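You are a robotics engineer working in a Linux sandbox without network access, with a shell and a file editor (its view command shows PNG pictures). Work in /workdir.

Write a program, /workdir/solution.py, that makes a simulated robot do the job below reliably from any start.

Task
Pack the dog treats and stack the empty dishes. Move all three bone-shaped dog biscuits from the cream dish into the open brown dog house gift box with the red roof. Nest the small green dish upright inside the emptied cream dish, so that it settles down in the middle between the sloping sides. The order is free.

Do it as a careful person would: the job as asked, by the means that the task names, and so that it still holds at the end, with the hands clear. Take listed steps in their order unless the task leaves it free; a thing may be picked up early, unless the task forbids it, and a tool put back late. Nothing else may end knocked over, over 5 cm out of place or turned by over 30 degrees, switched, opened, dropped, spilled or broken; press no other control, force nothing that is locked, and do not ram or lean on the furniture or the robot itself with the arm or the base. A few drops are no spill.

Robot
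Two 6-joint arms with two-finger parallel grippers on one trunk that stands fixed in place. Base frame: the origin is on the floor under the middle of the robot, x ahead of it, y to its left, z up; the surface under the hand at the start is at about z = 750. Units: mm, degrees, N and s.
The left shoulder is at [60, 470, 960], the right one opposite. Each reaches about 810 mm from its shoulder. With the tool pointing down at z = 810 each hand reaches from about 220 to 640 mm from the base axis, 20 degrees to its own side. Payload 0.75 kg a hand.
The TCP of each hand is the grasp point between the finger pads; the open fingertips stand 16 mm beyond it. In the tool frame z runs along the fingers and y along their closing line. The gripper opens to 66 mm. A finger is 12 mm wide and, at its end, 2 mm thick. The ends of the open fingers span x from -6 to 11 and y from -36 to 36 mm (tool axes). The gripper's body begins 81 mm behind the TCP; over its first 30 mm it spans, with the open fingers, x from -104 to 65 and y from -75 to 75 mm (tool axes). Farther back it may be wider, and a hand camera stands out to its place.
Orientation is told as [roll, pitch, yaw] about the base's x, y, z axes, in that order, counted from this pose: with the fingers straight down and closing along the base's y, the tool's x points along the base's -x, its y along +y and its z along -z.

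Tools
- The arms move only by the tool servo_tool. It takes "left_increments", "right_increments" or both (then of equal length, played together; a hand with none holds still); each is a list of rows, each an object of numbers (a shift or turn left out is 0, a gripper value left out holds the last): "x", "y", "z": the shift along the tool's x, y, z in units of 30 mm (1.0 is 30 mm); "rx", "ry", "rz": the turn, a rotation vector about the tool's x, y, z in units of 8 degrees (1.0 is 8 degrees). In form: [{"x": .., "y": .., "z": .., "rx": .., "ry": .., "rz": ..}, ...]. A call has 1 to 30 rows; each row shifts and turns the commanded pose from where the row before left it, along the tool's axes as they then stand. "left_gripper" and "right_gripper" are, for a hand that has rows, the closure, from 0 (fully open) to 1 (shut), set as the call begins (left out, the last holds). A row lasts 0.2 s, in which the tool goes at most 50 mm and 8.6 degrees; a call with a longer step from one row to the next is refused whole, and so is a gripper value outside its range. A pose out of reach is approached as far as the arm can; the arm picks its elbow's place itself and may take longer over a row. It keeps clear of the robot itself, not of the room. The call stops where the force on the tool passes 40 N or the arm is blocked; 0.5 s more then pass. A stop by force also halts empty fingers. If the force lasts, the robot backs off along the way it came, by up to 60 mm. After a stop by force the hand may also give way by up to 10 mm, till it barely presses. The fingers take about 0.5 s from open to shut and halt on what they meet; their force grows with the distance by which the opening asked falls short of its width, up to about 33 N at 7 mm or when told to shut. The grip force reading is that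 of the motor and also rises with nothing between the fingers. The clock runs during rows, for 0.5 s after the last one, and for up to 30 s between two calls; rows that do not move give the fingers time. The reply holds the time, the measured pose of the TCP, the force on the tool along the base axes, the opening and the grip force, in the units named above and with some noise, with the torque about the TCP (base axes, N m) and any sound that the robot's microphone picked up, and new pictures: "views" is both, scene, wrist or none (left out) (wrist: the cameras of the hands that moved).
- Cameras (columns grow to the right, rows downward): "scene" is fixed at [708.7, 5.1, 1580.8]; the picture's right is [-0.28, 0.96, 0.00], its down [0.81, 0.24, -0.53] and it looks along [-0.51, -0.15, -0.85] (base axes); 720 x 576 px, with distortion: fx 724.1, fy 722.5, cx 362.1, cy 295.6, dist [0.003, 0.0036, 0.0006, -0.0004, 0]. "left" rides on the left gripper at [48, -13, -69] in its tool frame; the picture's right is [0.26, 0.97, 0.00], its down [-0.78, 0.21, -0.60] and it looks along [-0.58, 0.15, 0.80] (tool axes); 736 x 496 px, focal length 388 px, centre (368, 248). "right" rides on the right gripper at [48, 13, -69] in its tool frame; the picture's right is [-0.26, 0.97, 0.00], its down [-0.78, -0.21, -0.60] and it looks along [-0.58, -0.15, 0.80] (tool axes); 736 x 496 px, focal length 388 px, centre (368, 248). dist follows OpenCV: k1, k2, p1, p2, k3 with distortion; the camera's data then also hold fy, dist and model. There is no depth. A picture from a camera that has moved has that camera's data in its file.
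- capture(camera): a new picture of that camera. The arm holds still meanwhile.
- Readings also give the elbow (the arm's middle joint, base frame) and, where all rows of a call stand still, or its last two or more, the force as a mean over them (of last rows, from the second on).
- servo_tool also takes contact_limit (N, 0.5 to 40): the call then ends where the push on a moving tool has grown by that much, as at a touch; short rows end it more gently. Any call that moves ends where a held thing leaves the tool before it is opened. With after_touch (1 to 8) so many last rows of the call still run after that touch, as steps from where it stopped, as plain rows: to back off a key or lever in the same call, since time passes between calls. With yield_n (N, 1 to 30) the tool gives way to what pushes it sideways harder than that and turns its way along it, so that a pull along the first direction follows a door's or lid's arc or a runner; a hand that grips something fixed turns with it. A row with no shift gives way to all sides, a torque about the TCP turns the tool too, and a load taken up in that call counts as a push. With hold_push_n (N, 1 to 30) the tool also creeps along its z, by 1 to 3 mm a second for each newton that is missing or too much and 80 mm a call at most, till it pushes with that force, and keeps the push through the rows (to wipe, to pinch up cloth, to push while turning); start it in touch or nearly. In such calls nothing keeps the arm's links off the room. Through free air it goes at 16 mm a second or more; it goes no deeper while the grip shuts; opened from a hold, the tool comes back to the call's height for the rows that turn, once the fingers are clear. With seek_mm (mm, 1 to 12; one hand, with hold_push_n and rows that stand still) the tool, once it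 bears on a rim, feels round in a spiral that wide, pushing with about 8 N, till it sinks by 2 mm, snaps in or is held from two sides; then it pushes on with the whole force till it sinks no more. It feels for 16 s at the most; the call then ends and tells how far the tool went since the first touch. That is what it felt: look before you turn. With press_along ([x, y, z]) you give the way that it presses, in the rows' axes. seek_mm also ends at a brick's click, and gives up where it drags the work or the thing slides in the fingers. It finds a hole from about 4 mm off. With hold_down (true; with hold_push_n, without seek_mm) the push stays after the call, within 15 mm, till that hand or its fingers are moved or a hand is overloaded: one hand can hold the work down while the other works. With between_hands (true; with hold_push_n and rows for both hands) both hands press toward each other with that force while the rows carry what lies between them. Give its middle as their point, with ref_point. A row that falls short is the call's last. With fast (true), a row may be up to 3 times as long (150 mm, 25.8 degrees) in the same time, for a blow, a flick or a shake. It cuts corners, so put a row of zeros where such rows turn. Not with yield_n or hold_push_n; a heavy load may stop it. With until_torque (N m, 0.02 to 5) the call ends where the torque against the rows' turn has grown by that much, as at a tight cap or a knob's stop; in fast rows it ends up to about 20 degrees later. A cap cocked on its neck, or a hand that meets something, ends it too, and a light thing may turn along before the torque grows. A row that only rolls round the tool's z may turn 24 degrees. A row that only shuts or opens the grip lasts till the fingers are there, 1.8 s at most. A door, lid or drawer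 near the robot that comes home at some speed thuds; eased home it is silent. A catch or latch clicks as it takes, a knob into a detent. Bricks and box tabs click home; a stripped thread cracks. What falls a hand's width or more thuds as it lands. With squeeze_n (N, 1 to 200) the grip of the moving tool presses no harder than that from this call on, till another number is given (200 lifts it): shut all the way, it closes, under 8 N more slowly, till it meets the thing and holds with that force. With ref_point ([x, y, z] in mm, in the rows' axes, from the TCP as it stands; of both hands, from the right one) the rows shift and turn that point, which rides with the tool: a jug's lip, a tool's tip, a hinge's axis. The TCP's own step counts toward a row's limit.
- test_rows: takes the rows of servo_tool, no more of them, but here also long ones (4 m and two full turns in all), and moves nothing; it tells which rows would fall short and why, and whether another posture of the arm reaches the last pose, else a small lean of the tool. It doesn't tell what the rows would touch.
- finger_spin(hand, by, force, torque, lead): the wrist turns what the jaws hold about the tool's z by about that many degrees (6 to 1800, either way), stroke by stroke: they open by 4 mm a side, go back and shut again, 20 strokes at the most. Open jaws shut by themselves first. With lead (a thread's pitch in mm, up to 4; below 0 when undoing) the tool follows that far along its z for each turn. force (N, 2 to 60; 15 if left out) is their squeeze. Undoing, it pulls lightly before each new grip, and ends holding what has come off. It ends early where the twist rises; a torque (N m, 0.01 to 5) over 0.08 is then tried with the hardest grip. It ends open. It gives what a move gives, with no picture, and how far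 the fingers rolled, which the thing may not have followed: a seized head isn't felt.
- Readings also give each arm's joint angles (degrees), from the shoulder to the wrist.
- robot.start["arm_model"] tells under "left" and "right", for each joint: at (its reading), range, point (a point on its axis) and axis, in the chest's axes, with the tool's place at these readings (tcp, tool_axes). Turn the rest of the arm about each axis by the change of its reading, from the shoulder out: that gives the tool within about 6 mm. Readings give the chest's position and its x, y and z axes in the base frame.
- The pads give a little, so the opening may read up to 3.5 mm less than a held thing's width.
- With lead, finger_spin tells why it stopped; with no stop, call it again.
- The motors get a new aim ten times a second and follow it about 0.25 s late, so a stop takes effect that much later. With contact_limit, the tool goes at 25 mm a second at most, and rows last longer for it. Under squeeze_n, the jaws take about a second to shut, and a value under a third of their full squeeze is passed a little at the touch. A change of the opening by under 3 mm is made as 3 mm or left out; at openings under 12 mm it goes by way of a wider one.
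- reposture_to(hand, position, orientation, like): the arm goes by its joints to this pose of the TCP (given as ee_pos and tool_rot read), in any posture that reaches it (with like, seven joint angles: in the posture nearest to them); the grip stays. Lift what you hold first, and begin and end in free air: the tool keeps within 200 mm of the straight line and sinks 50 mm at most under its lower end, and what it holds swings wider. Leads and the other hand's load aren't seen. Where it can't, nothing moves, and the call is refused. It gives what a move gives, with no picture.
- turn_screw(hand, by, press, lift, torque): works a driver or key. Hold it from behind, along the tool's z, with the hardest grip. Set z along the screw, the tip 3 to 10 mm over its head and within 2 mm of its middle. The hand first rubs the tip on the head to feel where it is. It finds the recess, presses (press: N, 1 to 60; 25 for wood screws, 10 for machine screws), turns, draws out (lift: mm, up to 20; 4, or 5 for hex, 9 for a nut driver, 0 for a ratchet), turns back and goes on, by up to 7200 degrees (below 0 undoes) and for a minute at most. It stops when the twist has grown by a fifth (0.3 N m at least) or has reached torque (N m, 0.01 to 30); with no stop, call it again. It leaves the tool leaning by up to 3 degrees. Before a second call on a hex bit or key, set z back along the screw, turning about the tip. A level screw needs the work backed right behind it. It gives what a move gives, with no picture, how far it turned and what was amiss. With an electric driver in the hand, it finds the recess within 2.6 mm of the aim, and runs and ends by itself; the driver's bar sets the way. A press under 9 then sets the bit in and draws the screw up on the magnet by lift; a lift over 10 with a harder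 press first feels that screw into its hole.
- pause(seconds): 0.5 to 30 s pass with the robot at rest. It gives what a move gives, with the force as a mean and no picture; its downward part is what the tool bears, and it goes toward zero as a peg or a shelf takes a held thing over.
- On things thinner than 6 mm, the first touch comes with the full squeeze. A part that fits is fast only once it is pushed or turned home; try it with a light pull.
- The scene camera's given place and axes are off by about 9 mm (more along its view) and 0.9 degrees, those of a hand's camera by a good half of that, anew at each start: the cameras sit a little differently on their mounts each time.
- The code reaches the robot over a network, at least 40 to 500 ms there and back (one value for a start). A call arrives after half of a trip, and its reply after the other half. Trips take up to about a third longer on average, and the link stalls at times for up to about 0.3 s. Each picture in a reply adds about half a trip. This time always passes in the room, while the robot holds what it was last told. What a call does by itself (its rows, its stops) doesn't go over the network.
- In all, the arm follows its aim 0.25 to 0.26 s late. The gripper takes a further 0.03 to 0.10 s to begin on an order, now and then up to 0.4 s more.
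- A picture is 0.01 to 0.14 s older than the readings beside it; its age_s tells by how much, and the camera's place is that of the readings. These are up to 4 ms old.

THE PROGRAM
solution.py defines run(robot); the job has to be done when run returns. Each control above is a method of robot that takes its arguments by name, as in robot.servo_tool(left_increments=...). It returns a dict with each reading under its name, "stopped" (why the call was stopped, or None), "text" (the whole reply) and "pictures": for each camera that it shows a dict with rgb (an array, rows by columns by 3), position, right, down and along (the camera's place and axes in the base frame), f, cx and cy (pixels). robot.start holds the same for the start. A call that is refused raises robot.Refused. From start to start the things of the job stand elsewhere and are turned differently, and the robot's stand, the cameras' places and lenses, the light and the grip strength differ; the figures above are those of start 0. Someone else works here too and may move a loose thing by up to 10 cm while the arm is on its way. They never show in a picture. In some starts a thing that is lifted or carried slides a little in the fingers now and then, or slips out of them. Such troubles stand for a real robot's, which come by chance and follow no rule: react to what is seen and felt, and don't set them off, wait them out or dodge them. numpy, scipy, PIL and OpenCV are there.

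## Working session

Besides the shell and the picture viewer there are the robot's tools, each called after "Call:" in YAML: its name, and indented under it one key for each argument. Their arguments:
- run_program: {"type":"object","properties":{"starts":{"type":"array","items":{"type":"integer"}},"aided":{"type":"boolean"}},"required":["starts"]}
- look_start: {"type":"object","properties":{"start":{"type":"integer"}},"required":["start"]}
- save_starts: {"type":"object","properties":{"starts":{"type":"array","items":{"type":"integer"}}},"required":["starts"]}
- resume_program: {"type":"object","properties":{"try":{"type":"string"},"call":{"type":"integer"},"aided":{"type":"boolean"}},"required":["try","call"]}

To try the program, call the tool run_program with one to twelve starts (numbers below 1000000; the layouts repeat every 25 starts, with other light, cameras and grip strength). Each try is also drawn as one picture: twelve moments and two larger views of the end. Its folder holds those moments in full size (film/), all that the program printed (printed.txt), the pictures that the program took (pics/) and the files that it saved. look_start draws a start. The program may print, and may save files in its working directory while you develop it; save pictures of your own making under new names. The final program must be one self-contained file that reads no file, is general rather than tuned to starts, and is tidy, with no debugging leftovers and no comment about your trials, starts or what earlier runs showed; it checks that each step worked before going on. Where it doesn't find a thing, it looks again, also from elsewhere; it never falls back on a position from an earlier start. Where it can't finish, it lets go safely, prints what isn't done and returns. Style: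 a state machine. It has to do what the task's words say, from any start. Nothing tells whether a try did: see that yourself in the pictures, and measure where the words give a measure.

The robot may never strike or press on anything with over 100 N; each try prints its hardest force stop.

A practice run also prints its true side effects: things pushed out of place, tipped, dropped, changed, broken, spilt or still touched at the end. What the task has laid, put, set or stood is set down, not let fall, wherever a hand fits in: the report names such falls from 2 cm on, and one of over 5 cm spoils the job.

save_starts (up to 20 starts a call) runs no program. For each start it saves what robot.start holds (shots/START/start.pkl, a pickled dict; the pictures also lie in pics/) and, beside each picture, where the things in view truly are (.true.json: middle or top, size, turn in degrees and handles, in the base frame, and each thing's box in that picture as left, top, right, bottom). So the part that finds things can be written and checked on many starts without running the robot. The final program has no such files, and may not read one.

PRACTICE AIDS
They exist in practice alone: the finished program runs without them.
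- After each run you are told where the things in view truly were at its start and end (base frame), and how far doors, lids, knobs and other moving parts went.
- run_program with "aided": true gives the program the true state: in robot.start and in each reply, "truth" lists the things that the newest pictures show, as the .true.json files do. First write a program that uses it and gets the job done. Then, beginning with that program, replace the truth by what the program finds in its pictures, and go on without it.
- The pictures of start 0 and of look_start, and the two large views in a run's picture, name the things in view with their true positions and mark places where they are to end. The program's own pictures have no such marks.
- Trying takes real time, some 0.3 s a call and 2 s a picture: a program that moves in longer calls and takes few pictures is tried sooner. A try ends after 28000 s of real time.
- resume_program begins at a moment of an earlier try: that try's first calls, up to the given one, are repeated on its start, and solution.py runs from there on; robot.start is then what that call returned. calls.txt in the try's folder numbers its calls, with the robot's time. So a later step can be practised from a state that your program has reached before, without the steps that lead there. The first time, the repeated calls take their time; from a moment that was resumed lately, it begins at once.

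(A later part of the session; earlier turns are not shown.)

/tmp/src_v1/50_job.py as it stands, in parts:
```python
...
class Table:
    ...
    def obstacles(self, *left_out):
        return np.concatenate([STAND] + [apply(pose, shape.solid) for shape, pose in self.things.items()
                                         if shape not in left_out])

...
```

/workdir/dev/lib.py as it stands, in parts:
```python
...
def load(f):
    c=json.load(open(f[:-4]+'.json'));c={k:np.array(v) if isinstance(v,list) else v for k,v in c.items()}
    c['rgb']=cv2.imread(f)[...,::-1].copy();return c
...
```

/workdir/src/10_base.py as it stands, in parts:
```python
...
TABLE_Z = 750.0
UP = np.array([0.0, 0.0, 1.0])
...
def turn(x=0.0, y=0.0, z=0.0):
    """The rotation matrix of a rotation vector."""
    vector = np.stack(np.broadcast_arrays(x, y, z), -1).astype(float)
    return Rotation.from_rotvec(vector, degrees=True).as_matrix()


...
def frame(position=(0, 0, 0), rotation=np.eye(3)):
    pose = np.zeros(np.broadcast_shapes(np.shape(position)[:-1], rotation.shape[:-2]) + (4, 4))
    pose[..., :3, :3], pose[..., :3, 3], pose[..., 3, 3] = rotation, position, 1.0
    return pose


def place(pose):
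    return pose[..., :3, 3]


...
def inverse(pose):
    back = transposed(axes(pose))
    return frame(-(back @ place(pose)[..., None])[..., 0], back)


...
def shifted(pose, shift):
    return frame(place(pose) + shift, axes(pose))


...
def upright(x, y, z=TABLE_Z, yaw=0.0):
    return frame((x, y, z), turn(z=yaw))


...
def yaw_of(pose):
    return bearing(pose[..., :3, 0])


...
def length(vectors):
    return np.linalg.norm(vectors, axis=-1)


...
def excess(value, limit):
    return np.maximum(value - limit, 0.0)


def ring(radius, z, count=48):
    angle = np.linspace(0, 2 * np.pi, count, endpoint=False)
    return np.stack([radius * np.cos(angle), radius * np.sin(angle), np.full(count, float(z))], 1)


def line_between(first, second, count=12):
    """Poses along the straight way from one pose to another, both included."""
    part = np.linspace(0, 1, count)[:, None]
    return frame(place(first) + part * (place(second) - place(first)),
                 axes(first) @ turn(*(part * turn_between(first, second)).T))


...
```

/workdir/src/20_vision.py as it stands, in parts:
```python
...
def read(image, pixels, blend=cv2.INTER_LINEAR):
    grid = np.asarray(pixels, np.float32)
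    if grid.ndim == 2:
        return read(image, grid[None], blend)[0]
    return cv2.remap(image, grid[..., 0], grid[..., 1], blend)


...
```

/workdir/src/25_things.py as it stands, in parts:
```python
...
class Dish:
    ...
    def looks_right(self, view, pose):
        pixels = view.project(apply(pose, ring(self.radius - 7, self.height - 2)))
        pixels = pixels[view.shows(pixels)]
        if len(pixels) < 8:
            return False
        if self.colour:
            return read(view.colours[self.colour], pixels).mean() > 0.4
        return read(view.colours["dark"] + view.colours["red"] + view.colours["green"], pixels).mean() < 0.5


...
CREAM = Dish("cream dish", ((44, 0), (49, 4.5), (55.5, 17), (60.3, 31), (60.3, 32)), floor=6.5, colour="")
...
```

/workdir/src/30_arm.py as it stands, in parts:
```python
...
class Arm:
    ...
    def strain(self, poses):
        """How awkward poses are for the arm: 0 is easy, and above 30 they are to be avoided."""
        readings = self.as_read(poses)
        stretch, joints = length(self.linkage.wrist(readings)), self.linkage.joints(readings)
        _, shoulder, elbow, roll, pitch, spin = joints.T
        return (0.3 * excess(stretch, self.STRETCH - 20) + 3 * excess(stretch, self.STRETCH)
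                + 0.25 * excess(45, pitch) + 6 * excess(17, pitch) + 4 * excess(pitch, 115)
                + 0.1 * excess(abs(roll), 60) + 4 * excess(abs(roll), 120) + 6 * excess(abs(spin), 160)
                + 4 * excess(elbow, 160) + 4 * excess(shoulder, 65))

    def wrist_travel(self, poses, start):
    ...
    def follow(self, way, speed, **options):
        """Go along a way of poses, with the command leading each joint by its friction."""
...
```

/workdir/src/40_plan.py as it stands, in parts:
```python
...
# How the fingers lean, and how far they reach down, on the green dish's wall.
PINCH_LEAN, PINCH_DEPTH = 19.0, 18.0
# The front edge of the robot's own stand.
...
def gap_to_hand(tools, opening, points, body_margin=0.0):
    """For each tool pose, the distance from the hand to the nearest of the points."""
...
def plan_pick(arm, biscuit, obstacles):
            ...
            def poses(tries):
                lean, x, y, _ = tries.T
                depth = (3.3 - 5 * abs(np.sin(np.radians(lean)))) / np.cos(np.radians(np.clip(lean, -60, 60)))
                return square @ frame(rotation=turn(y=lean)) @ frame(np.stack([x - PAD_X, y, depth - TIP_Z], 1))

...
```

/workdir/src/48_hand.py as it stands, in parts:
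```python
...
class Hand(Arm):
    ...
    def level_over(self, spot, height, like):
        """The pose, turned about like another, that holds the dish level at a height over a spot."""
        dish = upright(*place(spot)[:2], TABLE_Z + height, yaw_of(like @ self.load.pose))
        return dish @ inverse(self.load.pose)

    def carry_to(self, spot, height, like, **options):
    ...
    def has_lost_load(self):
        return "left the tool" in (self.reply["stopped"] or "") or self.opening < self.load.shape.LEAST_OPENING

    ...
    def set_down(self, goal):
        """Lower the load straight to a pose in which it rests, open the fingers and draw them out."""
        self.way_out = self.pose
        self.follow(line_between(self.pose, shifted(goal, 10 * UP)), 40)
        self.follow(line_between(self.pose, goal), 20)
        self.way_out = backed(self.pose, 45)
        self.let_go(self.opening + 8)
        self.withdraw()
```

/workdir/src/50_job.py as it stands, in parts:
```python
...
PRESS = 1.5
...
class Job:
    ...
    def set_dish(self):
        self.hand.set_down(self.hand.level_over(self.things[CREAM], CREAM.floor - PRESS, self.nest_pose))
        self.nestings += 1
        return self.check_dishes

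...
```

View /tmp/a.png

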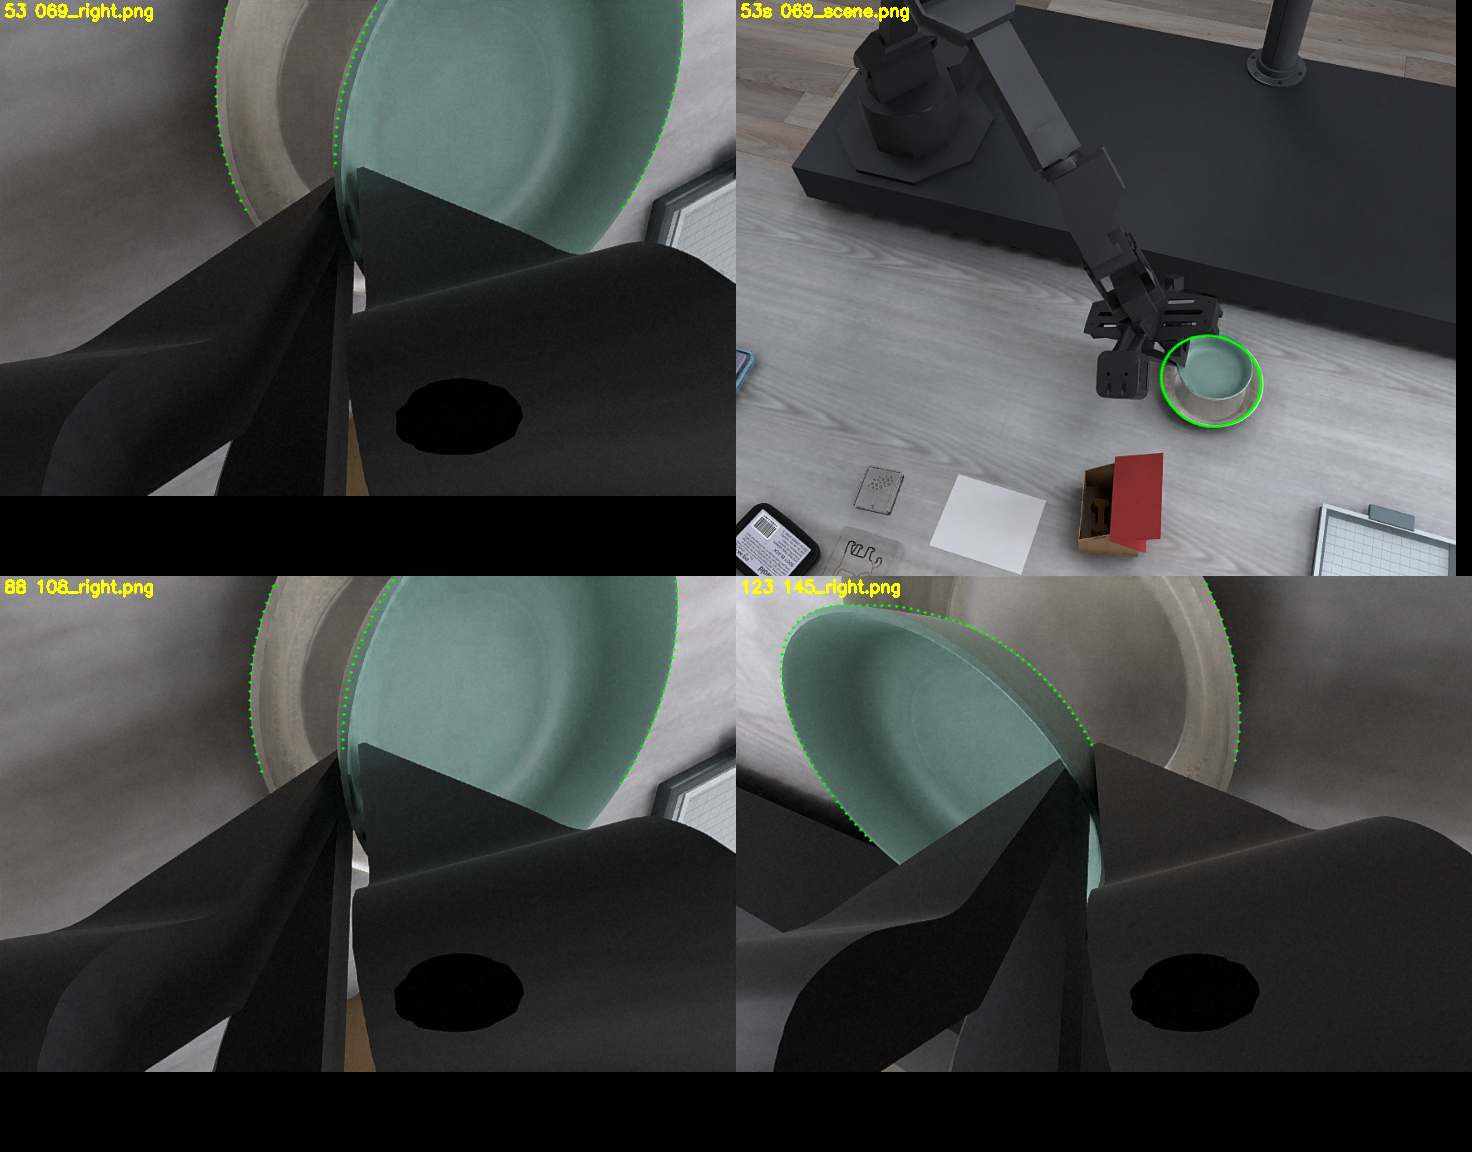

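```bash
cd /workdir && python3 - <<'E'
import re
def sub(f,a,b,n=1):
    s=open(f).read(); assert s.count(a)>=1,(f,a); open(f,'w').write(s.replace(a,b) if n==0 else s.replace(a,b,n))
sub('src/25_things.py',"ring(self.radius - 7, self.height - 2)))","ring(self.radius - 7, self.height - 2, 144)))")
sub('src/48_hand.py','''        dish = upright(*place(spot)[:2], TABLE_Z + height, yaw_of(like @ self.load.pose))
        return dish @ inverse(self.load.pose)
''','''        turns = np.arange(-60, 61, 4)
        dishes = frame((*place(spot)[:2], TABLE_Z), turn(z=yaw_of(like @ self.load.pose) + turns))
        low = dishes @ inverse(self.load.pose)
        strain = np.maximum(self.strain(low), self.strain(shifted(low, 45 * UP)))
        gap = gap_to_hand(low, self.opening, self.table.obstacles(CREAM))
        return shifted(low[np.argmin(excess(strain, 12) + 2 * excess(25, gap) + 0.4 * abs(turns))], height * UP)
''')
sub('src/48_hand.py','''        self.follow(line_between(self.pose, shifted(goal, 10 * UP)), 40)
        self.follow(line_between(self.pose, goal), 20)
''','''        try:
            self.follow(line_between(self.pose, shifted(goal, 10 * UP)), 40)
            self.follow(line_between(self.pose, goal), 20)
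        except Setback:
            if self.has_lost_load() or length(place(self.pose) - place(goal)) > 15:
                raise
''')
sub('src/50_job.py',"CREAM.floor - PRESS, self.nest_pose))","CREAM.floor - PRESS, self.hand.pose))")
sub('src/30_arm.py',"6 * excess(abs(spin), 160)\n","6 * excess(abs(spin), 160)\n                + 0.3 * excess(abs(spin), 130)\n")
sub('src/40_plan.py',"PINCH_LEAN, PINCH_DEPTH = 19.0, 18.0","PINCH_LEAN, PINCH_DEPTH = 22.0, 18.0")
sub('src/40_plan.py',"depth = (3.3 - 5","depth = (2.6 - 5")
E
./build.sh dev && timeout 550 python3 -m dev.t_plan 2>&1 | tail -30 | cut -c1-200
```

```text
1653 solution.py
 0 | pick   5 rel   34 at [  2. -16.  61.] lean 16 g 5.7 | pick   5 rel   56 at [-11. -16.  93.] lean 41 g 5.6 | dish 39 L 920 side 30 q [ 30.  46. -43.] [25. 33. 34.] clear 44 strain 3 0.8s
 1 | pick   6 rel   44 at [  7. -16.  84.] lean 13 g 5.8 | pick  49 rel   70 at [  6. -16.  89.] lean 57 g 5.8 | dish 30 L 1220 side -30 q [-37.  20. -24.] [-27.  50.  -7.] clear 34 strain 5 1.1s
 2 | pick   4 rel   46 at [ -2. -16.  84.] lean 23 g 5.7 | pick  25 rel   34 at [  0. -15.  56.] lean 30 g 5.7 | dish 15 L 1226 side -30 q [-30.  45.  42.] [-21.  76.  28.] clear 52 strain 0 0.8s
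 3 | pick   9 rel   37 at [ -1. -16.  58.] lean 39 g 5.8 | pick  14 rel   57 at [-12. -16.  99.] lean 33 g 5.6 | dish 16 L 879 side -30 q [-31.  46.  27.] [-24.  64.  -2.] clear 78 strain 0 0.8s
 4 | pick  18 rel   74 at [ 11. -16. 106.] lean 50 g 6.4 | pick   4 rel   43 at [ -5. -16.  77.] lean 28 g 5.5 | dish 17 L 423 side -30 q [-32.  45.  26.] [-23.  66.  -5.] clear 49 strain 0 0.8s
 5 | pick   6 rel   60 at [-12. -16.  98.] lean 39 g 5.5 | pick   6 rel   46 at [  2. -16.  86.] lean 16 g 5.5 | dish 17 L 906 side -30 q [-30.  46.  37.] [-25.  63.   4.] clear 43 strain 0 0.8s
 6 | pick   4 rel   71 at [-10. -16. 108.] lean 50 g 5.9 | pick  25 rel  265 at [ 13. -14. 144.] lean 70 g 15.2 | dish 14 L 520 side -30 q [-19.  57.  57.] [-21.  76.  28.] clear 42 strain 0 0.7s
 7 | pick   4 rel   34 at [ -4. -15.  61.] lean 20 g 5.6 | pick   4 rel   39 at [  6. -15.  64.] lean 35 g 5.6 | dish 17 L 25 side -30 q [-18.  66.  52.] [-23.  75.  15.] clear 35 strain 0 0.9s
 8 | pick   4 rel   48 at [ -3. -16.  85.] lean 29 g 5.5 | pick   4 rel   37 at [ -0. -15.  56.] lean 31 g 5.6 | dish 17 L 966 side -30 q [-28.  47.  44.] [-25.  63.   4.] clear 34 strain 0 0.8s
 9 | pick   7 rel   95 at [-11. -17. 122.] lean 69 g 19.3 | pick   4 rel   57 at [-12. -16.  99.] lean 37 g 5.6 | dish 29 L 191 side 30 q [ 28.  48. -42.] [23. 70. -5.] clear 87 strain 0 0.7s
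10 | pick  18 rel   53 at [  6. -16.  74.] lean 54 g 5.6 | pick   6 rel   50 at [ -2. -16.  88.] lean 22 g 5.6 | dish 17 L 25 side -30 q [-23.  61.  38.] [-23.  66.  -5.] clear 37 strain 0 0.9s
11 | pick   7 rel   42 at [ -2. -16.  77.] lean 12 g 6.2 | pick   4 rel   32 at [ -1. -16.  60.] lean 18 g 5.5 | dish 43 L 149 side 30 q [ 28.  47. -46.] [ 3. 30. 84.] clear 37 strain 4 0.9s
12 | pick   6 rel   36 at [  1. -16.  69.] lean  8 g 5.6 | pick  12 rel   41 at [  4. -16.  76.] lean 19 g 5.9 | dish 27 L 66 side -30 q [-22.  60.  45.] [-16.  86.  47.] clear 32 strain 0 1.0s
13 | pick   9 rel   47 at [  4. -16.  79.] lean 44 g 6.0 | pick  14 rel   35 at [ -0. -14.  56.] lean 37 g 5.5 | dish 16 L 928 side -30 q [-32.  46.  26.] [-24.  64.  -2.] clear 82 strain 0 0.9s
14 | pick   4 rel   44 at [  5. -16.  78.] lean 28 g 5.5 | pick  25 rel   65 at [-11. -15. 100.] lean 47 g 11.6 | dish 13 L 535 side -30 q [-30.  48.  32.] [-21.  76.  28.] clear 52 strain 0 0.9s
15 | pick  18 rel  322 at [-15. -16. 150.] lean 77 g 6.2 | pick   4 rel   53 at [  9. -16.  95.] lean 28 g 5.5 | dish 15 L 18 side -30 q [-30.  44.   3.] [-23.  66.  -5.] clear 50 strain 0 0.8s
16 | pick   4 rel   58 at [ 11. -16.  96.] lean 34 g 5.5 | pick   4 rel   33 at [ -1. -16.  60.] lean 17 g 5.6 | dish 16 L 37 side -30 q [-24.  58.  39.] [-25.  63.   4.] clear 38 strain 0 0.9s
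17 | pick   7 rel   48 at [ -1. -16.  85.] lean 30 g 5.6 | pick   6 rel   49 at [ -2. -16.  87.] lean 24 g 5.9 | dish 16 L 701 side -30 q [-32.  44.  21.] [-25.  63.   4.] clear 44 strain 0 0.9s
18 | pick  18 rel   41 at [ 10. -16.  71.] lean 30 g 5.5 | pick  12 rel   49 at [ -2. -16.  87.] lean 29 g 5.6 | dish 15 L 21 side -30 q [-31.  42.   3.] [-23.  66.  -5.] clear 28 strain 0 1.0s
19 | pick   7 rel   52 at [ 10. -16.  95.] lean 24 g 5.6 | pick   6 rel   33 at [ -0. -15.  60.] lean 19 g 5.7 | dish 18 L 23 side -30 q [-17.  68.  51.] [-25.  63.   4.] clear 29 strain 0 0.9s
20 | pick   6 rel   34 at [ -1. -16.  59.] lean 16 g 5.5 | pick   6 rel   65 at [-11. -16. 101.] lean 37 g 5.6 | dish 17 L 833 side -30 q [-30.  47.  36.] [-25.  63.   4.] clear 44 strain 0 0.9s
21 | pick   7 rel   38 at [  1. -15.  55.] lean 32 g 5.9 | pick   4 rel   37 at [  5. -16.  68.] lean 11 g 5.8 | dish 29 L 33 side 30 q [ 28.  52. -25.] [23. 70. -5.] clear 47 strain 0 0.9s
22 | pick  18 rel   91 at [-16. -16. 105.] lean 56 g 8.4 | pick   4 rel   51 at [ -2. -16.  91.] lean 24 g 5.6 | dish 17 L 26 side -30 q [-23.  60.  39.] [-23.  66.  -5.] clear 33 strain 0 0.8s
23 | pick   7 rel   72 at [ 11. -16. 105.] lean 48 g 15.2 | pick   7 rel   33 at [ -2. -16.  60.] lean 13 g 5.6 | dish 17 L 819 side -30 q [-32.  45.  29.] [-25.  63.   4.] clear 44 strain 0 0.9s
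24 | pick   4 rel   44 at [ 10. -16.  79.] lean 28 g 5.5 | pick  12 rel   67 at [  8. -15. 100.] lean 44 g 11.8 | dish 26 L 1191 side -30 q [-29.  47.  41.] [-16.  86.  47.] clear 32 strain 0 0.8s
```

Call:
run_program:
  starts: [100,106,109,111,115,122]
  aided: true

```text
start 100: the program ran to its end; ended at 174 s after 60 calls; force stops 0; side effects: none; picture: runs/011_start100/film.png
truly, at the start (base frame, mm): dog biscuit middle [278.0, 4.0, 761.0], turned -87.0 degrees; dog house gift box middle [491.0, -55.0, 794.0], turned 12.0 degrees; dog biscuit middle [300.0, 0.0, 761.0], turned -94.0 degrees; dog biscuit middle [322.0, -4.0, 761.0], turned -88.0 degrees; bead dish middle [321.0, -293.0, 765.0], turned -139.0 degrees; treat dish middle [300.0, 0.0, 766.0], turned -90.0 degrees; gift box roof middle [487.0, -34.0, 850.0], turned to 200.0 degrees (shut 0.0, open 200.0); white card scrap middle [533.0, -190.0, 750.0], its own corners [[491.0, -135.0, 750.0], [491.0, -243.0, 750.0], [575.0, -244.0, 750.0], [575.0, -136.0, 750.0]], 100% lying open; small acrylic block middle [536.0, -320.0, 762.0], turned -85.0 degrees; stamping platform lid middle [495.0, 240.0, 764.0], turned to -0.3 degrees (shut 0.0, open 180.0); stamping platform middle [499.0, 240.0, 759.0], turned -90.0 degrees; woof word stamp middle [515.0, 235.0, 760.0], turned 90.0 degrees; dog stamp middle [622.0, -302.0, 769.0], turned -90.0 degrees; large acrylic block middle [623.0, -303.0, 758.0], turned 90.0 degrees; black ink pad middle [629.0, -404.0, 760.0], turned -109.0 degrees; black ink pad lid middle [629.0, -404.0, 755.0], turned -109.0 degrees
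truly, at the end (base frame, mm): dog biscuit middle [488.0, -46.0, 759.0], turned -163.0 degrees; dog house gift box middle [491.0, -55.0, 794.0], turned 12.0 degrees; dog biscuit middle [496.0, -69.0, 764.0], turned -166.0 degrees; dog biscuit middle [498.0, -71.0, 755.0], turned -158.0 degrees; bead dish middle [299.0, -4.0, 772.0], turned -171.0 degrees; treat dish middle [299.0, -5.0, 766.0], turned -90.0 degrees; cream card middle [440.0, 430.0, 750.0], its own corners [[400.0, 480.0, 750.0], [407.0, 375.0, 750.0], [481.0, 380.0, 750.0], [473.0, 485.0, 750.0]], 100% lying open; stamp scrubbing pad middle [470.0, -610.0, 757.0], turned -90.0 degrees; small acrylic block middle [536.0, -320.0, 762.0], turned -85.0 degrees; stamping platform lid middle [495.0, 240.0, 764.0], turned to -0.3 degrees (shut 0.0, open 180.0); stamping platform middle [499.0, 240.0, 759.0], turned -90.0 degrees; woof word stamp middle [515.0, 235.0, 760.0], turned 90.0 degrees; black ink pad middle [629.0, -404.0, 760.0], turned -109.0 degrees; black ink pad lid middle [629.0, -404.0, 755.0], turned -109.0 degrees; dog stamp middle [622.0, -302.0, 769.0], turned -90.0 degrees; stamp case lid middle [619.0, -615.0, 766.0], turned to -0.0 degrees (shut 0.0, open 178.0)
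truly, parts that move: gift box roof turns from 0 (shut) to 200 (open) degrees: 200 at the start, 200 to 200 on the way, 200 at the end; stamping platform lid turns from 0 (shut) to 180 (open) degrees: -0.3 at the start, -0.3 to -0.3 on the way, -0.3 at the end; stamp case lid turns from 0 (shut) to 178 (open) degrees: -0 at the start, -0 to -0 on the way, -0 at the end
[60] Done: the biscuits are in the box and the green dish is nested in the cream dish.
calls 60 real s 204 cpu s 16

start 106: the program ran to its end; ended at 185 s after 63 calls; force stops 0; side effects: none; picture: runs/011_start106/film.png
truly, at the start (base frame, mm): dog biscuit middle [328.0, -46.0, 761.0], turned -87.0 degrees; dog house gift box middle [658.0, -72.0, 794.0], turned 86.0 degrees; dog biscuit middle [350.0, -50.0, 761.0], turned -94.0 degrees; dog biscuit middle [372.0, -54.0, 761.0], turned -88.0 degrees; bead dish middle [290.0, -254.0, 765.0], turned 22.0 degrees; treat dish middle [350.0, -50.0, 766.0], turned -90.0 degrees; stamping platform lid middle [545.0, 190.0, 764.0], turned to -0.3 degrees (shut 0.0, open 180.0); stamping platform middle [549.0, 190.0, 759.0], turned -90.0 degrees; woof word stamp middle [565.0, 185.0, 760.0], turned 90.0 degrees; gift box roof middle [636.0, -71.0, 850.0], turned to 200.0 degrees (shut 0.0, open 200.0)
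truly, at the end (base frame, mm): dog biscuit middle [675.0, -46.0, 755.0], turned -6.0 degrees; dog house gift box middle [657.0, -73.0, 794.0], turned 85.0 degrees; dog biscuit middle [677.0, -91.0, 755.0], turned -97.0 degrees; dog biscuit middle [683.0, -74.0, 764.0], turned 82.0 degrees; bead dish middle [352.0, -60.0, 772.0], turned 47.0 degrees; treat dish middle [350.0, -59.0, 766.0], turned -89.0 degrees; cream card middle [490.0, 380.0, 750.0], its own corners [[450.0, 430.0, 750.0], [457.0, 325.0, 750.0], [531.0, 330.0, 750.0], [523.0, 435.0, 750.0]], 100% lying open; small acrylic block middle [586.0, -370.0, 762.0], turned -85.0 degrees; stamp scrubbing pad middle [520.0, -660.0, 757.0], turned -90.0 degrees; blue card blank middle [650.0, 460.0, 750.0], its own corners [[572.0, 562.0, 750.0], [580.0, 352.0, 750.0], [728.0, 357.0, 750.0], [720.0, 567.0, 750.0]], 100% lying open; white card scrap middle [583.0, -240.0, 750.0], its own corners [[541.0, -185.0, 750.0], [541.0, -293.0, 750.0], [625.0, -294.0, 750.0], [625.0, -186.0, 750.0]], 100% lying open
truly, parts that move: stamping platform lid turns from 0 (shut) to 180 (open) degrees: -0.3 at the start, -0.3 to -0.3 on the way, -0.3 at the end; gift box roof turns from 0 (shut) to 200 (open) degrees: 200 at the start, 199.9 to 200 on the way, 200 at the end
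[63] Done: the biscuits are in the box and the green dish is nested in the cream dish.
calls 63 real s 215 cpu s 15

start 109: the program ran to its end; ended at 214 s after 72 calls; force stops 0; side effects: none; picture: runs/011_start109/film.png
truly, at the start (base frame, mm): dog biscuit middle [278.0, 54.0, 761.0], turned -87.0 degrees; dog house gift box middle [628.0, 89.0, 794.0], turned -1.0 degrees; dog biscuit middle [300.0, 50.0, 761.0], turned -94.0 degrees; dog biscuit middle [322.0, 46.0, 761.0], turned -88.0 degrees; bead dish middle [280.0, -221.0, 765.0], turned -36.0 degrees; treat dish middle [300.0, 50.0, 766.0], turned -90.0 degrees; white card scrap middle [533.0, -140.0, 750.0], its own corners [[491.0, -85.0, 750.0], [491.0, -193.0, 750.0], [575.0, -194.0, 750.0], [575.0, -86.0, 750.0]], 100% lying open; small acrylic block middle [536.0, -270.0, 762.0], turned -85.0 degrees; stamping platform lid middle [495.0, 290.0, 764.0], turned to -0.3 degrees (shut 0.0, open 180.0); dog stamp middle [622.0, -252.0, 769.0], turned -90.0 degrees; gift box roof middle [628.0, 111.0, 850.0], turned to 200.0 degrees (shut 0.0, open 200.0); stamping platform middle [499.0, 290.0, 759.0], turned -90.0 degrees; woof word stamp middle [515.0, 285.0, 760.0], turned 90.0 degrees; large acrylic block middle [623.0, -253.0, 758.0], turned 90.0 degrees
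truly, at the end (base frame, mm): dog house gift box middle [628.0, 89.0, 794.0], turned -1.0 degrees; bead dish middle [302.0, 47.0, 772.0], turned -37.0 degrees; treat dish middle [304.0, 46.0, 766.0], turned -92.0 degrees; stamp scrubbing pad middle [470.0, -560.0, 757.0], turned -90.0 degrees; stamping platform lid middle [495.0, 290.0, 764.0], turned to -0.3 degrees (shut 0.0, open 180.0); stamping platform middle [499.0, 290.0, 759.0], turned -90.0 degrees; woof word stamp middle [515.0, 285.0, 760.0], turned 90.0 degrees; small acrylic block middle [536.0, -270.0, 762.0], turned -85.0 degrees; stamp case lid middle [619.0, -565.0, 766.0], turned to -0.0 degrees (shut 0.0, open 178.0); black ink pad middle [629.0, -354.0, 760.0], turned -109.0 degrees; mister pump head middle [600.0, -725.0, 861.0], slid to -0.0 (shut 0.0, open 5.0); stamp case middle [617.0, -565.0, 754.0], turned -90.0 degrees; black ink pad lid middle [629.0, -354.0, 755.0], turned -109.0 degrees; bone stamp middle [640.0, -523.0, 756.0], turned -90.0 degrees
truly, parts that move: stamping platform lid turns from 0 (shut) to 180 (open) degrees: -0.3 at the start, -0.3 to -0.3 on the way, -0.3 at the end; gift box roof turns from 0 (shut) to 200 (open) degrees: 200 at the start, 200 to 200 on the way, 200 at the end; stamp case lid turns from 0 (shut) to 178 (open) degrees: -0 at the start, -0 to -0 on the way, -0 at the end; mister pump head slides from 0 (shut) to 5 (open) mm: -0 at the start, -0 to -0 on the way, -0 at the end
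[49] Setback: there is no safe grip on the green dish
[70] Setback: there is no biscuit where one was expected
[72] Done: the biscuits are in the box and the green dish is nested in the cream dish.
calls 72 real s 247 cpu s 23

start 111: the program ran to its end; ended at 195 s after 64 calls; force stops 0; side effects: none; picture: runs/011_start111/film.png
truly, at the start (base frame, mm): dog biscuit middle [278.0, 54.0, 761.0], turned -87.0 degrees; dog house gift box middle [435.0, -25.0, 794.0], turned -142.0 degrees; dog biscuit middle [300.0, 50.0, 761.0], turned -94.0 degrees; dog biscuit middle [322.0, 46.0, 761.0], turned -88.0 degrees; bead dish middle [243.0, -220.0, 765.0], turned 127.0 degrees; treat dish middle [300.0, 50.0, 766.0], turned -90.0 degrees; gift box roof middle [448.0, -42.0, 850.0], turned to 200.0 degrees (shut 0.0, open 200.0); white card scrap middle [533.0, -139.0, 750.0], its own corners [[491.0, -85.0, 750.0], [491.0, -193.0, 750.0], [575.0, -194.0, 750.0], [575.0, -86.0, 750.0]], 100% lying open; stamping platform lid middle [495.0, 290.0, 764.0], turned to -0.3 degrees (shut 0.0, open 180.0); small acrylic block middle [536.0, -270.0, 762.0], turned -85.0 degrees; stamping platform middle [499.0, 290.0, 759.0], turned -90.0 degrees; woof word stamp middle [515.0, 285.0, 760.0], turned 90.0 degrees; dog stamp middle [622.0, -251.0, 769.0], turned -90.0 degrees; large acrylic block middle [623.0, -253.0, 758.0], turned 90.0 degrees
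truly, at the end (base frame, mm): dog house gift box middle [435.0, -25.0, 794.0], turned -142.0 degrees; dog biscuit middle [423.0, -10.0, 773.0], turned -135.0 degrees; bead dish middle [301.0, 43.0, 772.0], turned 42.0 degrees; treat dish middle [300.0, 43.0, 766.0], turned -90.0 degrees; stamp scrubbing pad middle [470.0, -560.0, 757.0], turned -90.0 degrees; stamping platform lid middle [495.0, 290.0, 764.0], turned to -0.3 degrees (shut 0.0, open 180.0); stamping platform middle [499.0, 290.0, 759.0], turned -90.0 degrees; small acrylic block middle [536.0, -270.0, 762.0], turned -85.0 degrees; stamp case lid middle [619.0, -565.0, 766.0], turned to -0.0 degrees (shut 0.0, open 178.0); black ink pad middle [630.0, -353.0, 760.0], turned -109.0 degrees; stamp case middle [617.0, -565.0, 754.0], turned -90.0 degrees; bone stamp middle [640.0, -523.0, 756.0], turned -90.0 degrees; black ink pad lid middle [630.0, -353.0, 755.0], turned -109.0 degrees
truly, parts that move: gift box roof turns from 0 (shut) to 200 (open) degrees: 200 at the start, 200 to 200 on the way, 200 at the end; stamping platform lid turns from 0 (shut) to 180 (open) degrees: -0.3 at the start, -0.3 to -0.3 on the way, -0.3 at the end; stamp case lid turns from 0 (shut) to 178 (open) degrees: -0 at the start, -0 to -0 on the way, -0 at the end
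[41] Setback: there is no biscuit where one was expected
[64] Done: the biscuits are in the box and the green dish is nested in the cream dish.
calls 64 real s 221 cpu s 17

start 115: the program ran to its end; ended at 188 s after 60 calls; force stops 0; side effects: none; picture: runs/011_start115/film.png
truly, at the start (base frame, mm): dog biscuit middle [328.0, 54.0, 761.0], turned -87.0 degrees; dog house gift box middle [617.0, 139.0, 794.0], turned 97.0 degrees; dog biscuit middle [350.0, 50.0, 761.0], turned -94.0 degrees; dog biscuit middle [372.0, 46.0, 761.0], turned -88.0 degrees; bead dish middle [402.0, -112.0, 765.0], turned -15.0 degrees; treat dish middle [350.0, 50.0, 766.0], turned -90.0 degrees; gift box roof middle [595.0, 136.0, 850.0], turned to 200.0 degrees (shut 0.0, open 200.0); white card scrap middle [583.0, -139.0, 750.0], its own corners [[541.0, -85.0, 750.0], [541.0, -193.0, 750.0], [625.0, -194.0, 750.0], [625.0, -86.0, 750.0]], 100% lying open; stamping platform lid middle [545.0, 290.0, 764.0], turned to -0.3 degrees (shut 0.0, open 180.0); stamping platform middle [549.0, 290.0, 759.0], turned -90.0 degrees; woof word stamp middle [565.0, 285.0, 760.0], turned 90.0 degrees; small acrylic block middle [586.0, -270.0, 762.0], turned -85.0 degrees; dog stamp middle [672.0, -251.0, 769.0], turned -90.0 degrees
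truly, at the end (base frame, mm): dog biscuit middle [640.0, 141.0, 755.0], turned -70.0 degrees; dog house gift box middle [617.0, 139.0, 794.0], turned 97.0 degrees; dog biscuit middle [633.0, 143.0, 764.0], turned -81.0 degrees; dog biscuit middle [637.0, 141.0, 773.0], turned -87.0 degrees; bead dish middle [351.0, 49.0, 772.0], turned 32.0 degrees; treat dish middle [350.0, 49.0, 766.0], turned -90.0 degrees; stamp scrubbing pad middle [520.0, -560.0, 757.0], turned -90.0 degrees; stamping platform lid middle [545.0, 290.0, 764.0], turned to -0.3 degrees (shut 0.0, open 180.0); stamping platform middle [549.0, 290.0, 759.0], turned -90.0 degrees; small acrylic block middle [586.0, -270.0, 762.0], turned -85.0 degrees
truly, parts that move: gift box roof turns from 0 (shut) to 200 (open) degrees: 200 at the start, 200 to 200 on the way, 200 at the end; stamping platform lid turns from 0 (shut) to 180 (open) degrees: -0.3 at the start, -0.3 to -0.3 on the way, -0.3 at the end
[60] Done: the biscuits are in the box and the green dish is nested in the cream dish.
calls 60 real s 214 cpu s 15

start 122: the program ran to its end; ended at 214 s after 70 calls; force stops 0; side effects: none; picture: runs/011_start122/film.png
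truly, at the start (base frame, mm): dog biscuit middle [328.0, 54.0, 761.0], turned -87.0 degrees; dog house gift box middle [580.0, 118.0, 794.0], turned 23.0 degrees; dog biscuit middle [350.0, 50.0, 761.0], turned -94.0 degrees; dog biscuit middle [372.0, 46.0, 761.0], turned -88.0 degrees; bead dish middle [329.0, -162.0, 765.0], turned 95.0 degrees; treat dish middle [350.0, 50.0, 766.0], turned -90.0 degrees; white card scrap middle [583.0, -140.0, 750.0], its own corners [[541.0, -85.0, 750.0], [541.0, -193.0, 750.0], [625.0, -194.0, 750.0], [625.0, -86.0, 750.0]], 100% lying open; gift box roof middle [571.0, 138.0, 850.0], turned to 200.0 degrees (shut 0.0, open 200.0); small acrylic block middle [586.0, -270.0, 762.0], turned -85.0 degrees; dog stamp middle [672.0, -252.0, 769.0], turned -90.0 degrees
truly, at the end (base frame, mm): dog house gift box middle [580.0, 118.0, 794.0], turned 23.0 degrees; bead dish middle [352.0, 40.0, 772.0], turned 76.0 degrees; treat dish middle [350.0, 40.0, 766.0], turned -92.0 degrees; stamp scrubbing pad middle [520.0, -560.0, 757.0], turned -90.0 degrees; stamping platform lid middle [545.0, 290.0, 764.0], turned to -0.3 degrees (shut 0.0, open 180.0); stamping platform middle [549.0, 290.0, 759.0], turned -90.0 degrees; woof word stamp middle [565.0, 285.0, 760.0], turned 90.0 degrees; small acrylic block middle [586.0, -270.0, 762.0], turned -85.0 degrees; gift box roof middle [571.0, 138.0, 850.0], turned to 200.0 degrees (shut 0.0, open 200.0)
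truly, parts that move: gift box roof turns from 0 (shut) to 200 (open) degrees: 200 at the start, 200 to 200 on the way, 200 at the end; stamping platform lid turns from 0 (shut) to 180 (open) degrees: -0.3 at the start, -0.3 to -0.3 on the way, -0.3 at the end
[50] Setback: the green dish is no longer where it was
[70] Done: the biscuits are in the box and the green dish is nested in the cream dish.
calls 70 real s 247 cpu s 18
```

```bash
cd /workdir && cat > dev/around.sh <<'E'
#!/bin/bash
# around.sh RUN before after : the log around each setback
grep -h -B${2:-12} -A${3:-2} '^!! Setback' runs/$1*/log.txt | cut -c1-190
E
chmod +x dev/around.sh; dev/around.sh 011_start109 12 10; echo =====; dev/around.sh 011_start111 10 3; echo =====; dev/around.sh 011_start122 10 12
```

```text
[45] t=122 l to [580.6  72.6 903.7] err [ 1.7  0.  -1.1] rot 0.3 q [ -41.   44.   60.   17.   42. -130.] F [ 22. -19.  -2.] op 44.5 0.1
      again x1 BOX [621.2  70.2 755.7] d [-0.6 -1.4  0.2] yaw -5.5 tilt 0.2 sup 0.97 shown 0.65
## survey
[46] t=127 l to [ 340.  450. 1060.] err [-1.9  1.   5. ] rot 1.5 q [ -6. -18. 108.   4.  86.  -7.] F [12. -2.  4.] op 44.5 0.1
      NONE; best BISCUIT [890.3  31.7 756.6]  yaw 75.5 tilt 24.5 sup 0.64 shown 1.00
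## check_dishes
[48] t=133 l to [ 301.9  128.  1010. ] err [0.8 2.6 1.1] rot 1.0 q [-46.   8.  91. -18.  77.  -1.] F [-9. 11. -4.] op 44.5 0.0
      found CREAM [292.   47.8 751.3]  yaw 1.1 tilt 0.1 sup 0.99 shown 1.00
      NONE; best GREEN [293.5  58.7 750. ]  yaw 0.0 tilt 0.0 sup 0.00 shown 1.00
## reach_dish
[49] t=138 l to [ 273.8 -152.6 1028.8] err [ 0.6  0.9 -0.1] rot 1.1 q [-72.  35.  54.   4.  48. -98.] F [-5. 17. -3.] op 44.5 0.0
      found GREEN [ 268.4 -231.6  747.2]  yaw 3.1 tilt 0.4 sup 0.96 shown 0.91
!! Setback: there is no safe grip on the green dish
## recover
## survey
[50] t=145 l to [ 340.  450. 1060.] err [-0.7 -0.9  3.4] rot 0.9 q [ -7. -17. 108.   4.  86.  -7.] F [13. -3.  5.] op 44.5 0.0
      NONE; best BISCUIT [886.6  12.7 756.4]  yaw 76.9 tilt 27.3 sup 0.67 shown 1.00
## check_dishes
   truth {'dog biscu': [(609.0, 70.0, 771.0, -4.0, 24), (645.0, 66.0, 760.0, -14.0, 15)]}
[52] t=152 r to [517.6  26.2 947.8] err [ 0.7 -0.8 -0. ] rot 0.3 q [48. 43. 53. -4. 44. 65.] F [-16. -18.  -1.] op 66.0 0.0
      found BOX [630.3  97.4 758.8]  yaw 0.5 tilt 3.1 sup 0.98 shown 1.00
      level: skew [ 2.3  2.2 -0. ] rise -2.8 -> [619.8  97.  750. ]
      watch GREEN [ 273.1 -210.7  750. ] -10 was [ 267.8 -230.9  750. ]
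--
   truth {'bead dish': [(302.0, 47.0, 772.0, -37.0, 0)], 'treat dis': [(304.0, 46.0, 766.0, -92.0, 0)]}
[66] t=190 r to [345.1  17.6 825.4] err [-0.8 -0.7 -6.4] rot 1.0 q [52. 50. 61. 24. 68. -8.] F [-2. -1. -7.] op 11.7 0.1
## check_dishes
[67] t=193 r to [ 224.7   59.8 1022.2] err [ 0.3  0.1 -3.2] rot 0.5 q [66. 37. 46. 19. 89. 17.] F [ 4.  7. -4.] op 11.7 0.1
      found CREAM [295.7  52.7 754. ]  yaw 0.7 tilt 0.2 sup 0.94 shown 1.00
      found GREEN [294.6  55.  761.8]  yaw -0.5 tilt 0.3 sup 1.00 shown 1.00
## survey
[68] t=200 r to [ 340. -450. 1060.] err [-2.3  1.5  2.7] rot 1.8 q [  5. -18. 109.  -1.  85.   5.] F [12.  2.  7.] op 11.7 0.0
      scene BISCUIT [903.   23.8 756. ]  yaw 78.5 tilt 24.7 sup 0.68 shown 1.00
## reach_biscuit
[70] t=208 l to [710.   93.6 911. ] err [ 0.4 -1.9 -3.5] rot 0.6 q [ -32.   59.   40.   13.   24. -111.] F [-23.  16.   2.] op 44.5 0.0
      NONE; best BISCUIT [905.6   0.1 754.3]  yaw 82.7 tilt 0.0 sup 0.40 shown 1.00
!! Setback: there is no biscuit where one was expected
## recover
## survey
[71] t=213 l to [ 340.  450. 1060.] err [-0.1 -0.3  2.8] rot 0.5 q [ -7. -17. 108.   4.  86.  -7.] F [12. -4.  4.] op 44.5 0.1
      NONE; best BISCUIT [903.   23.8 755.9]  yaw 77.8 tilt 25.8 sup 0.64 shown 1.00
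!! Done: the biscuits are in the box and the green dish is nested in the cream dish.
=====
   truth {'dog biscu': [(422.0, -10.0, 764.0, -135.0, 0), (420.0, -7.0, 821.0, -137.0, 8)]}
[37] t=110 l to [422.2  -2.8 836. ] err [-0.6 -0.1 -0.7] rot 0.3 q [-53.  49.  57.   1.  62.  -6.] F [-14.  17.   2.] op 35.4 10.3
   truth {'dog biscu': [(422.0, -10.0, 764.0, -135.0, 0), (421.0, -9.0, 811.0, -137.0, 8)]}
[38] t=112 l to [423.5  -4.8 825.3] err [-0.4  0.2 -0.7] rot 0.4 q [-53.  51.  56.   1.  62.  -6.] F [-15.  19.   3.] op 35.4 9.4
   truth {'dog biscu': [(422.0, -10.0, 764.0, -134.0, 0), (423.0, -10.0, 773.0, -135.0, 0)]}
   truth {'dog biscu': [(423.0, -10.0, 773.0, -135.0, 0)]}
[40] t=117 l to [415.2   7.9 894.1] err [-0.6 -1.2 -1.7] rot 0.1 q [-53.  43.  58.   1.  68.  -5.] F [ 11. -15.  -5.] op 43.5 0.1
      again x1 BOX [433.  -18.9 749.8] d [ 0.  -0.  -0.7] yaw -141.6 tilt 0.2 sup 1.00 shown 0.66
## reach_biscuit
[41] t=120 l to [334.9  36.8 933. ] err [ 0.5 -1.2  3.6] rot 0.9 q [-59.  25.  80.   5.  63. -10.] F [ 13. -19.   0.] op 43.5 0.0
!! Setback: there is no biscuit where one was expected
## recover
## survey
[42] t=125 l to [ 340.  450. 1060.] err [-0.8  0.1  3.5] rot 1.5 q [ -5. -15. 106.   1.  89.  -4.] F [14. -2.  4.] op 43.5 0.3
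=====
[48] t=147 l to [ 354.5  156.4 1010.7] err [1.6 1.  2. ] rot 0.3 q [-44.   2. 100.  -6.  59. 113.] F [-10.  12.  -5.] op 44.5 0.1
      found CREAM [355.6  45.6 756.1]  yaw -4.4 tilt 0.8 sup 1.00 shown 1.00
      NONE; best GREEN [366.7  55.5 750. ]  yaw 0.0 tilt 0.0 sup 0.00 shown 1.00
## reach_dish
[49] t=151 l to [334.  -80.2 946.2] err [ 2.3  0.9 -0.5] rot 1.0 q [-62.  39.  57.  -3.  60. 126.] F [-12.  23.  -4.] op 44.5 0.1
      found GREEN [ 332.7 -162.2  748.6]  yaw 0.7 tilt 1.7 sup 0.97 shown 1.00
   plan cost 26 at [ 319.5 -121.   777.1] lean 22 opening 24 standoffs [45]
   truth {'bead dish': [(265.0, -87.0, 765.0, 91.0, 0)]}
[50] t=155 l to [ 315.4 -104.7  818.9] err [0.7 0.1 0.4] rot 0.5 q [-64.  51.  57.  -7.  50. 105.] F [-12.  24.   3.] op 25.4 0.2
      AGAIN FAILED x7 GREEN [ 333.7 -161.7  750. ] d [0. 0. 0.] yaw 0.0 tilt 0.0 sup 0.00 shown 0.84
!! Setback: the green dish is no longer where it was
## recover
## survey
[52] t=165 l to [ 340.  450. 1060.] err [ 0.5 -1.4  2.9] rot 1.1 q [ -3. -15. 106.  -2.  89.  -3.] F [14. -2.  5.] op 25.4 0.1
      watch GREEN [271.4 -87.6 750. ] -10 was [ 333.7 -161.7  750. ]
## check_dishes
[54] t=171 l to [ 310.1   33.7 1039. ] err [0.6 0.8 0.1] rot 0.6 q [-51.  29.  56. -24.  95.  -4.] F [-17.  21. -10.] op 25.4 0.0
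      found CREAM [346.4  47.7 757. ]  yaw -1.4 tilt 1.7 sup 0.99 shown 1.00
      NONE; best GREEN [336.6  51.8 750. ]  yaw 0.0 tilt 0.0 sup 0.00 shown 1.00
## reach_dish
[55] t=174 l to [ 275.1    3.9 1019.3] err [ 3.1  0.1 -2.1] rot 1.0 q [-58.  23.  69. -20.  77. -29.] F [ 15. -21.   5.] op 25.4 0.1
      found GREEN [266.4 -87.5 746.6]  yaw -2.0 tilt 1.1 sup 0.94 shown 1.00
   plan cost 30 at [293.7 -53.4 777.1] lean 22 opening 24 standoffs [45]
```

```bash
cd /workdir && grep -v truth runs/011_start111/log.txt | grep -E "scene|found|NONE|##" | head -40 | cut -c1-150; ls runs/011_start111/pics | head -8; python3 -m dev.show 011_start111 2 1.0 3s 41; cp /tmp/a.png /tmp/b.png;  python3 -m dev.show 011_start109 2 1.0 69s 70; python3 -c "
import cv2,numpy as np
a=cv2.imread('/tmp/a.png');b=cv2.imread('/tmp/b.png');w=min(a.shape[1],b.shape[1]);cv2.imwrite('/tmp/a.png',np.vstack([b[:,:w],a[:,:w]]))"
```

```text
## survey
      scene BISCUIT [312.6  38.7 761.1]  yaw 92.1 tilt 0.0 sup 0.79 shown 1.00
      scene BISCUIT [266.8  46.4 761. ]  yaw 92.7 tilt 0.0 sup 0.78 shown 1.00
      scene BISCUIT [379.9  -1.1 759.5]  yaw 39.1 tilt 118.0 sup 0.90 shown 0.50
## reach_biscuit
      found BOX [436.3 -14.9 746.6]  yaw -141.8 tilt 1.8 sup 0.99 shown 0.91
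      found CREAM [298.4  52.5 751. ]  yaw -5.6 tilt 1.9 sup 0.92 shown 1.00
      found BISCUIT [278.2  58.2 760.4]  yaw 92.0 tilt 0.0 sup 1.00 shown 1.00
      found BISCUIT [322.1  49.4 760.3]  yaw 91.0 tilt 0.0 sup 1.00 shown 1.00
      found BISCUIT [300.1  53.9 760.4]  yaw 85.0 tilt 0.0 sup 1.00 shown 1.00
      found BISCUIT [279.7  58.9 761.9]  yaw 91.9 tilt 0.0 sup 0.97 shown 1.00
      found BISCUIT [302.   54.4 761.2]  yaw 84.6 tilt 0.0 sup 0.94 shown 1.00
## take_biscuit
## reach_box
## release_biscuit
## reach_biscuit
      found CREAM [297.8  50.5 750.7]  yaw -0.8 tilt 1.9 sup 0.95 shown 1.00
      found BISCUIT [298.9  52.1 760.6]  yaw 85.3 tilt 0.0 sup 1.00 shown 1.00
      found BISCUIT [320.9  47.9 760.6]  yaw 91.1 tilt 0.0 sup 0.99 shown 1.00
      found BISCUIT [302.1  53.8 761.9]  yaw 85.2 tilt 0.0 sup 1.00 shown 1.00
      found BISCUIT [324.4  49.4 761.4]  yaw 91.1 tilt 0.0 sup 1.00 shown 1.00
## take_biscuit
## reach_box
## release_biscuit
## reach_biscuit
      found CREAM [299.6  50.9 749.3]  yaw -0.4 tilt 1.9 sup 0.84 shown 0.81
      found BISCUIT [322.3  47.4 760.6]  yaw 91.1 tilt 0.0 sup 1.00 shown 0.80
      found BISCUIT [323.9  48.7 761.9]  yaw 91.2 tilt 0.0 sup 1.00 shown 1.00
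## take_biscuit
## reach_box
## release_biscuit
## reach_biscuit
## recover
## survey
## check_dishes
      found BOX [422.8 -10.9 752. ]  yaw -143.4 tilt 4.2 sup 0.98 shown 1.00
      found CREAM [296.4  46.9 752.5]  yaw -6.0 tilt 2.4 sup 0.91 shown 1.00
      NONE; best GREEN [283.8  55.  750. ]  yaw 0.0 tilt 0.0 sup 0.00 shown 1.00
## reach_dish
      found GREEN [ 242.4 -218.6  746.1]  yaw -4.1 tilt 0.8 sup 0.93 shown 1.00
000_left.json
000_left.png
000_right.json
000_right.png
000_scene.json
000_scene.png
004_scene.json
004_scene.png
none 41
```

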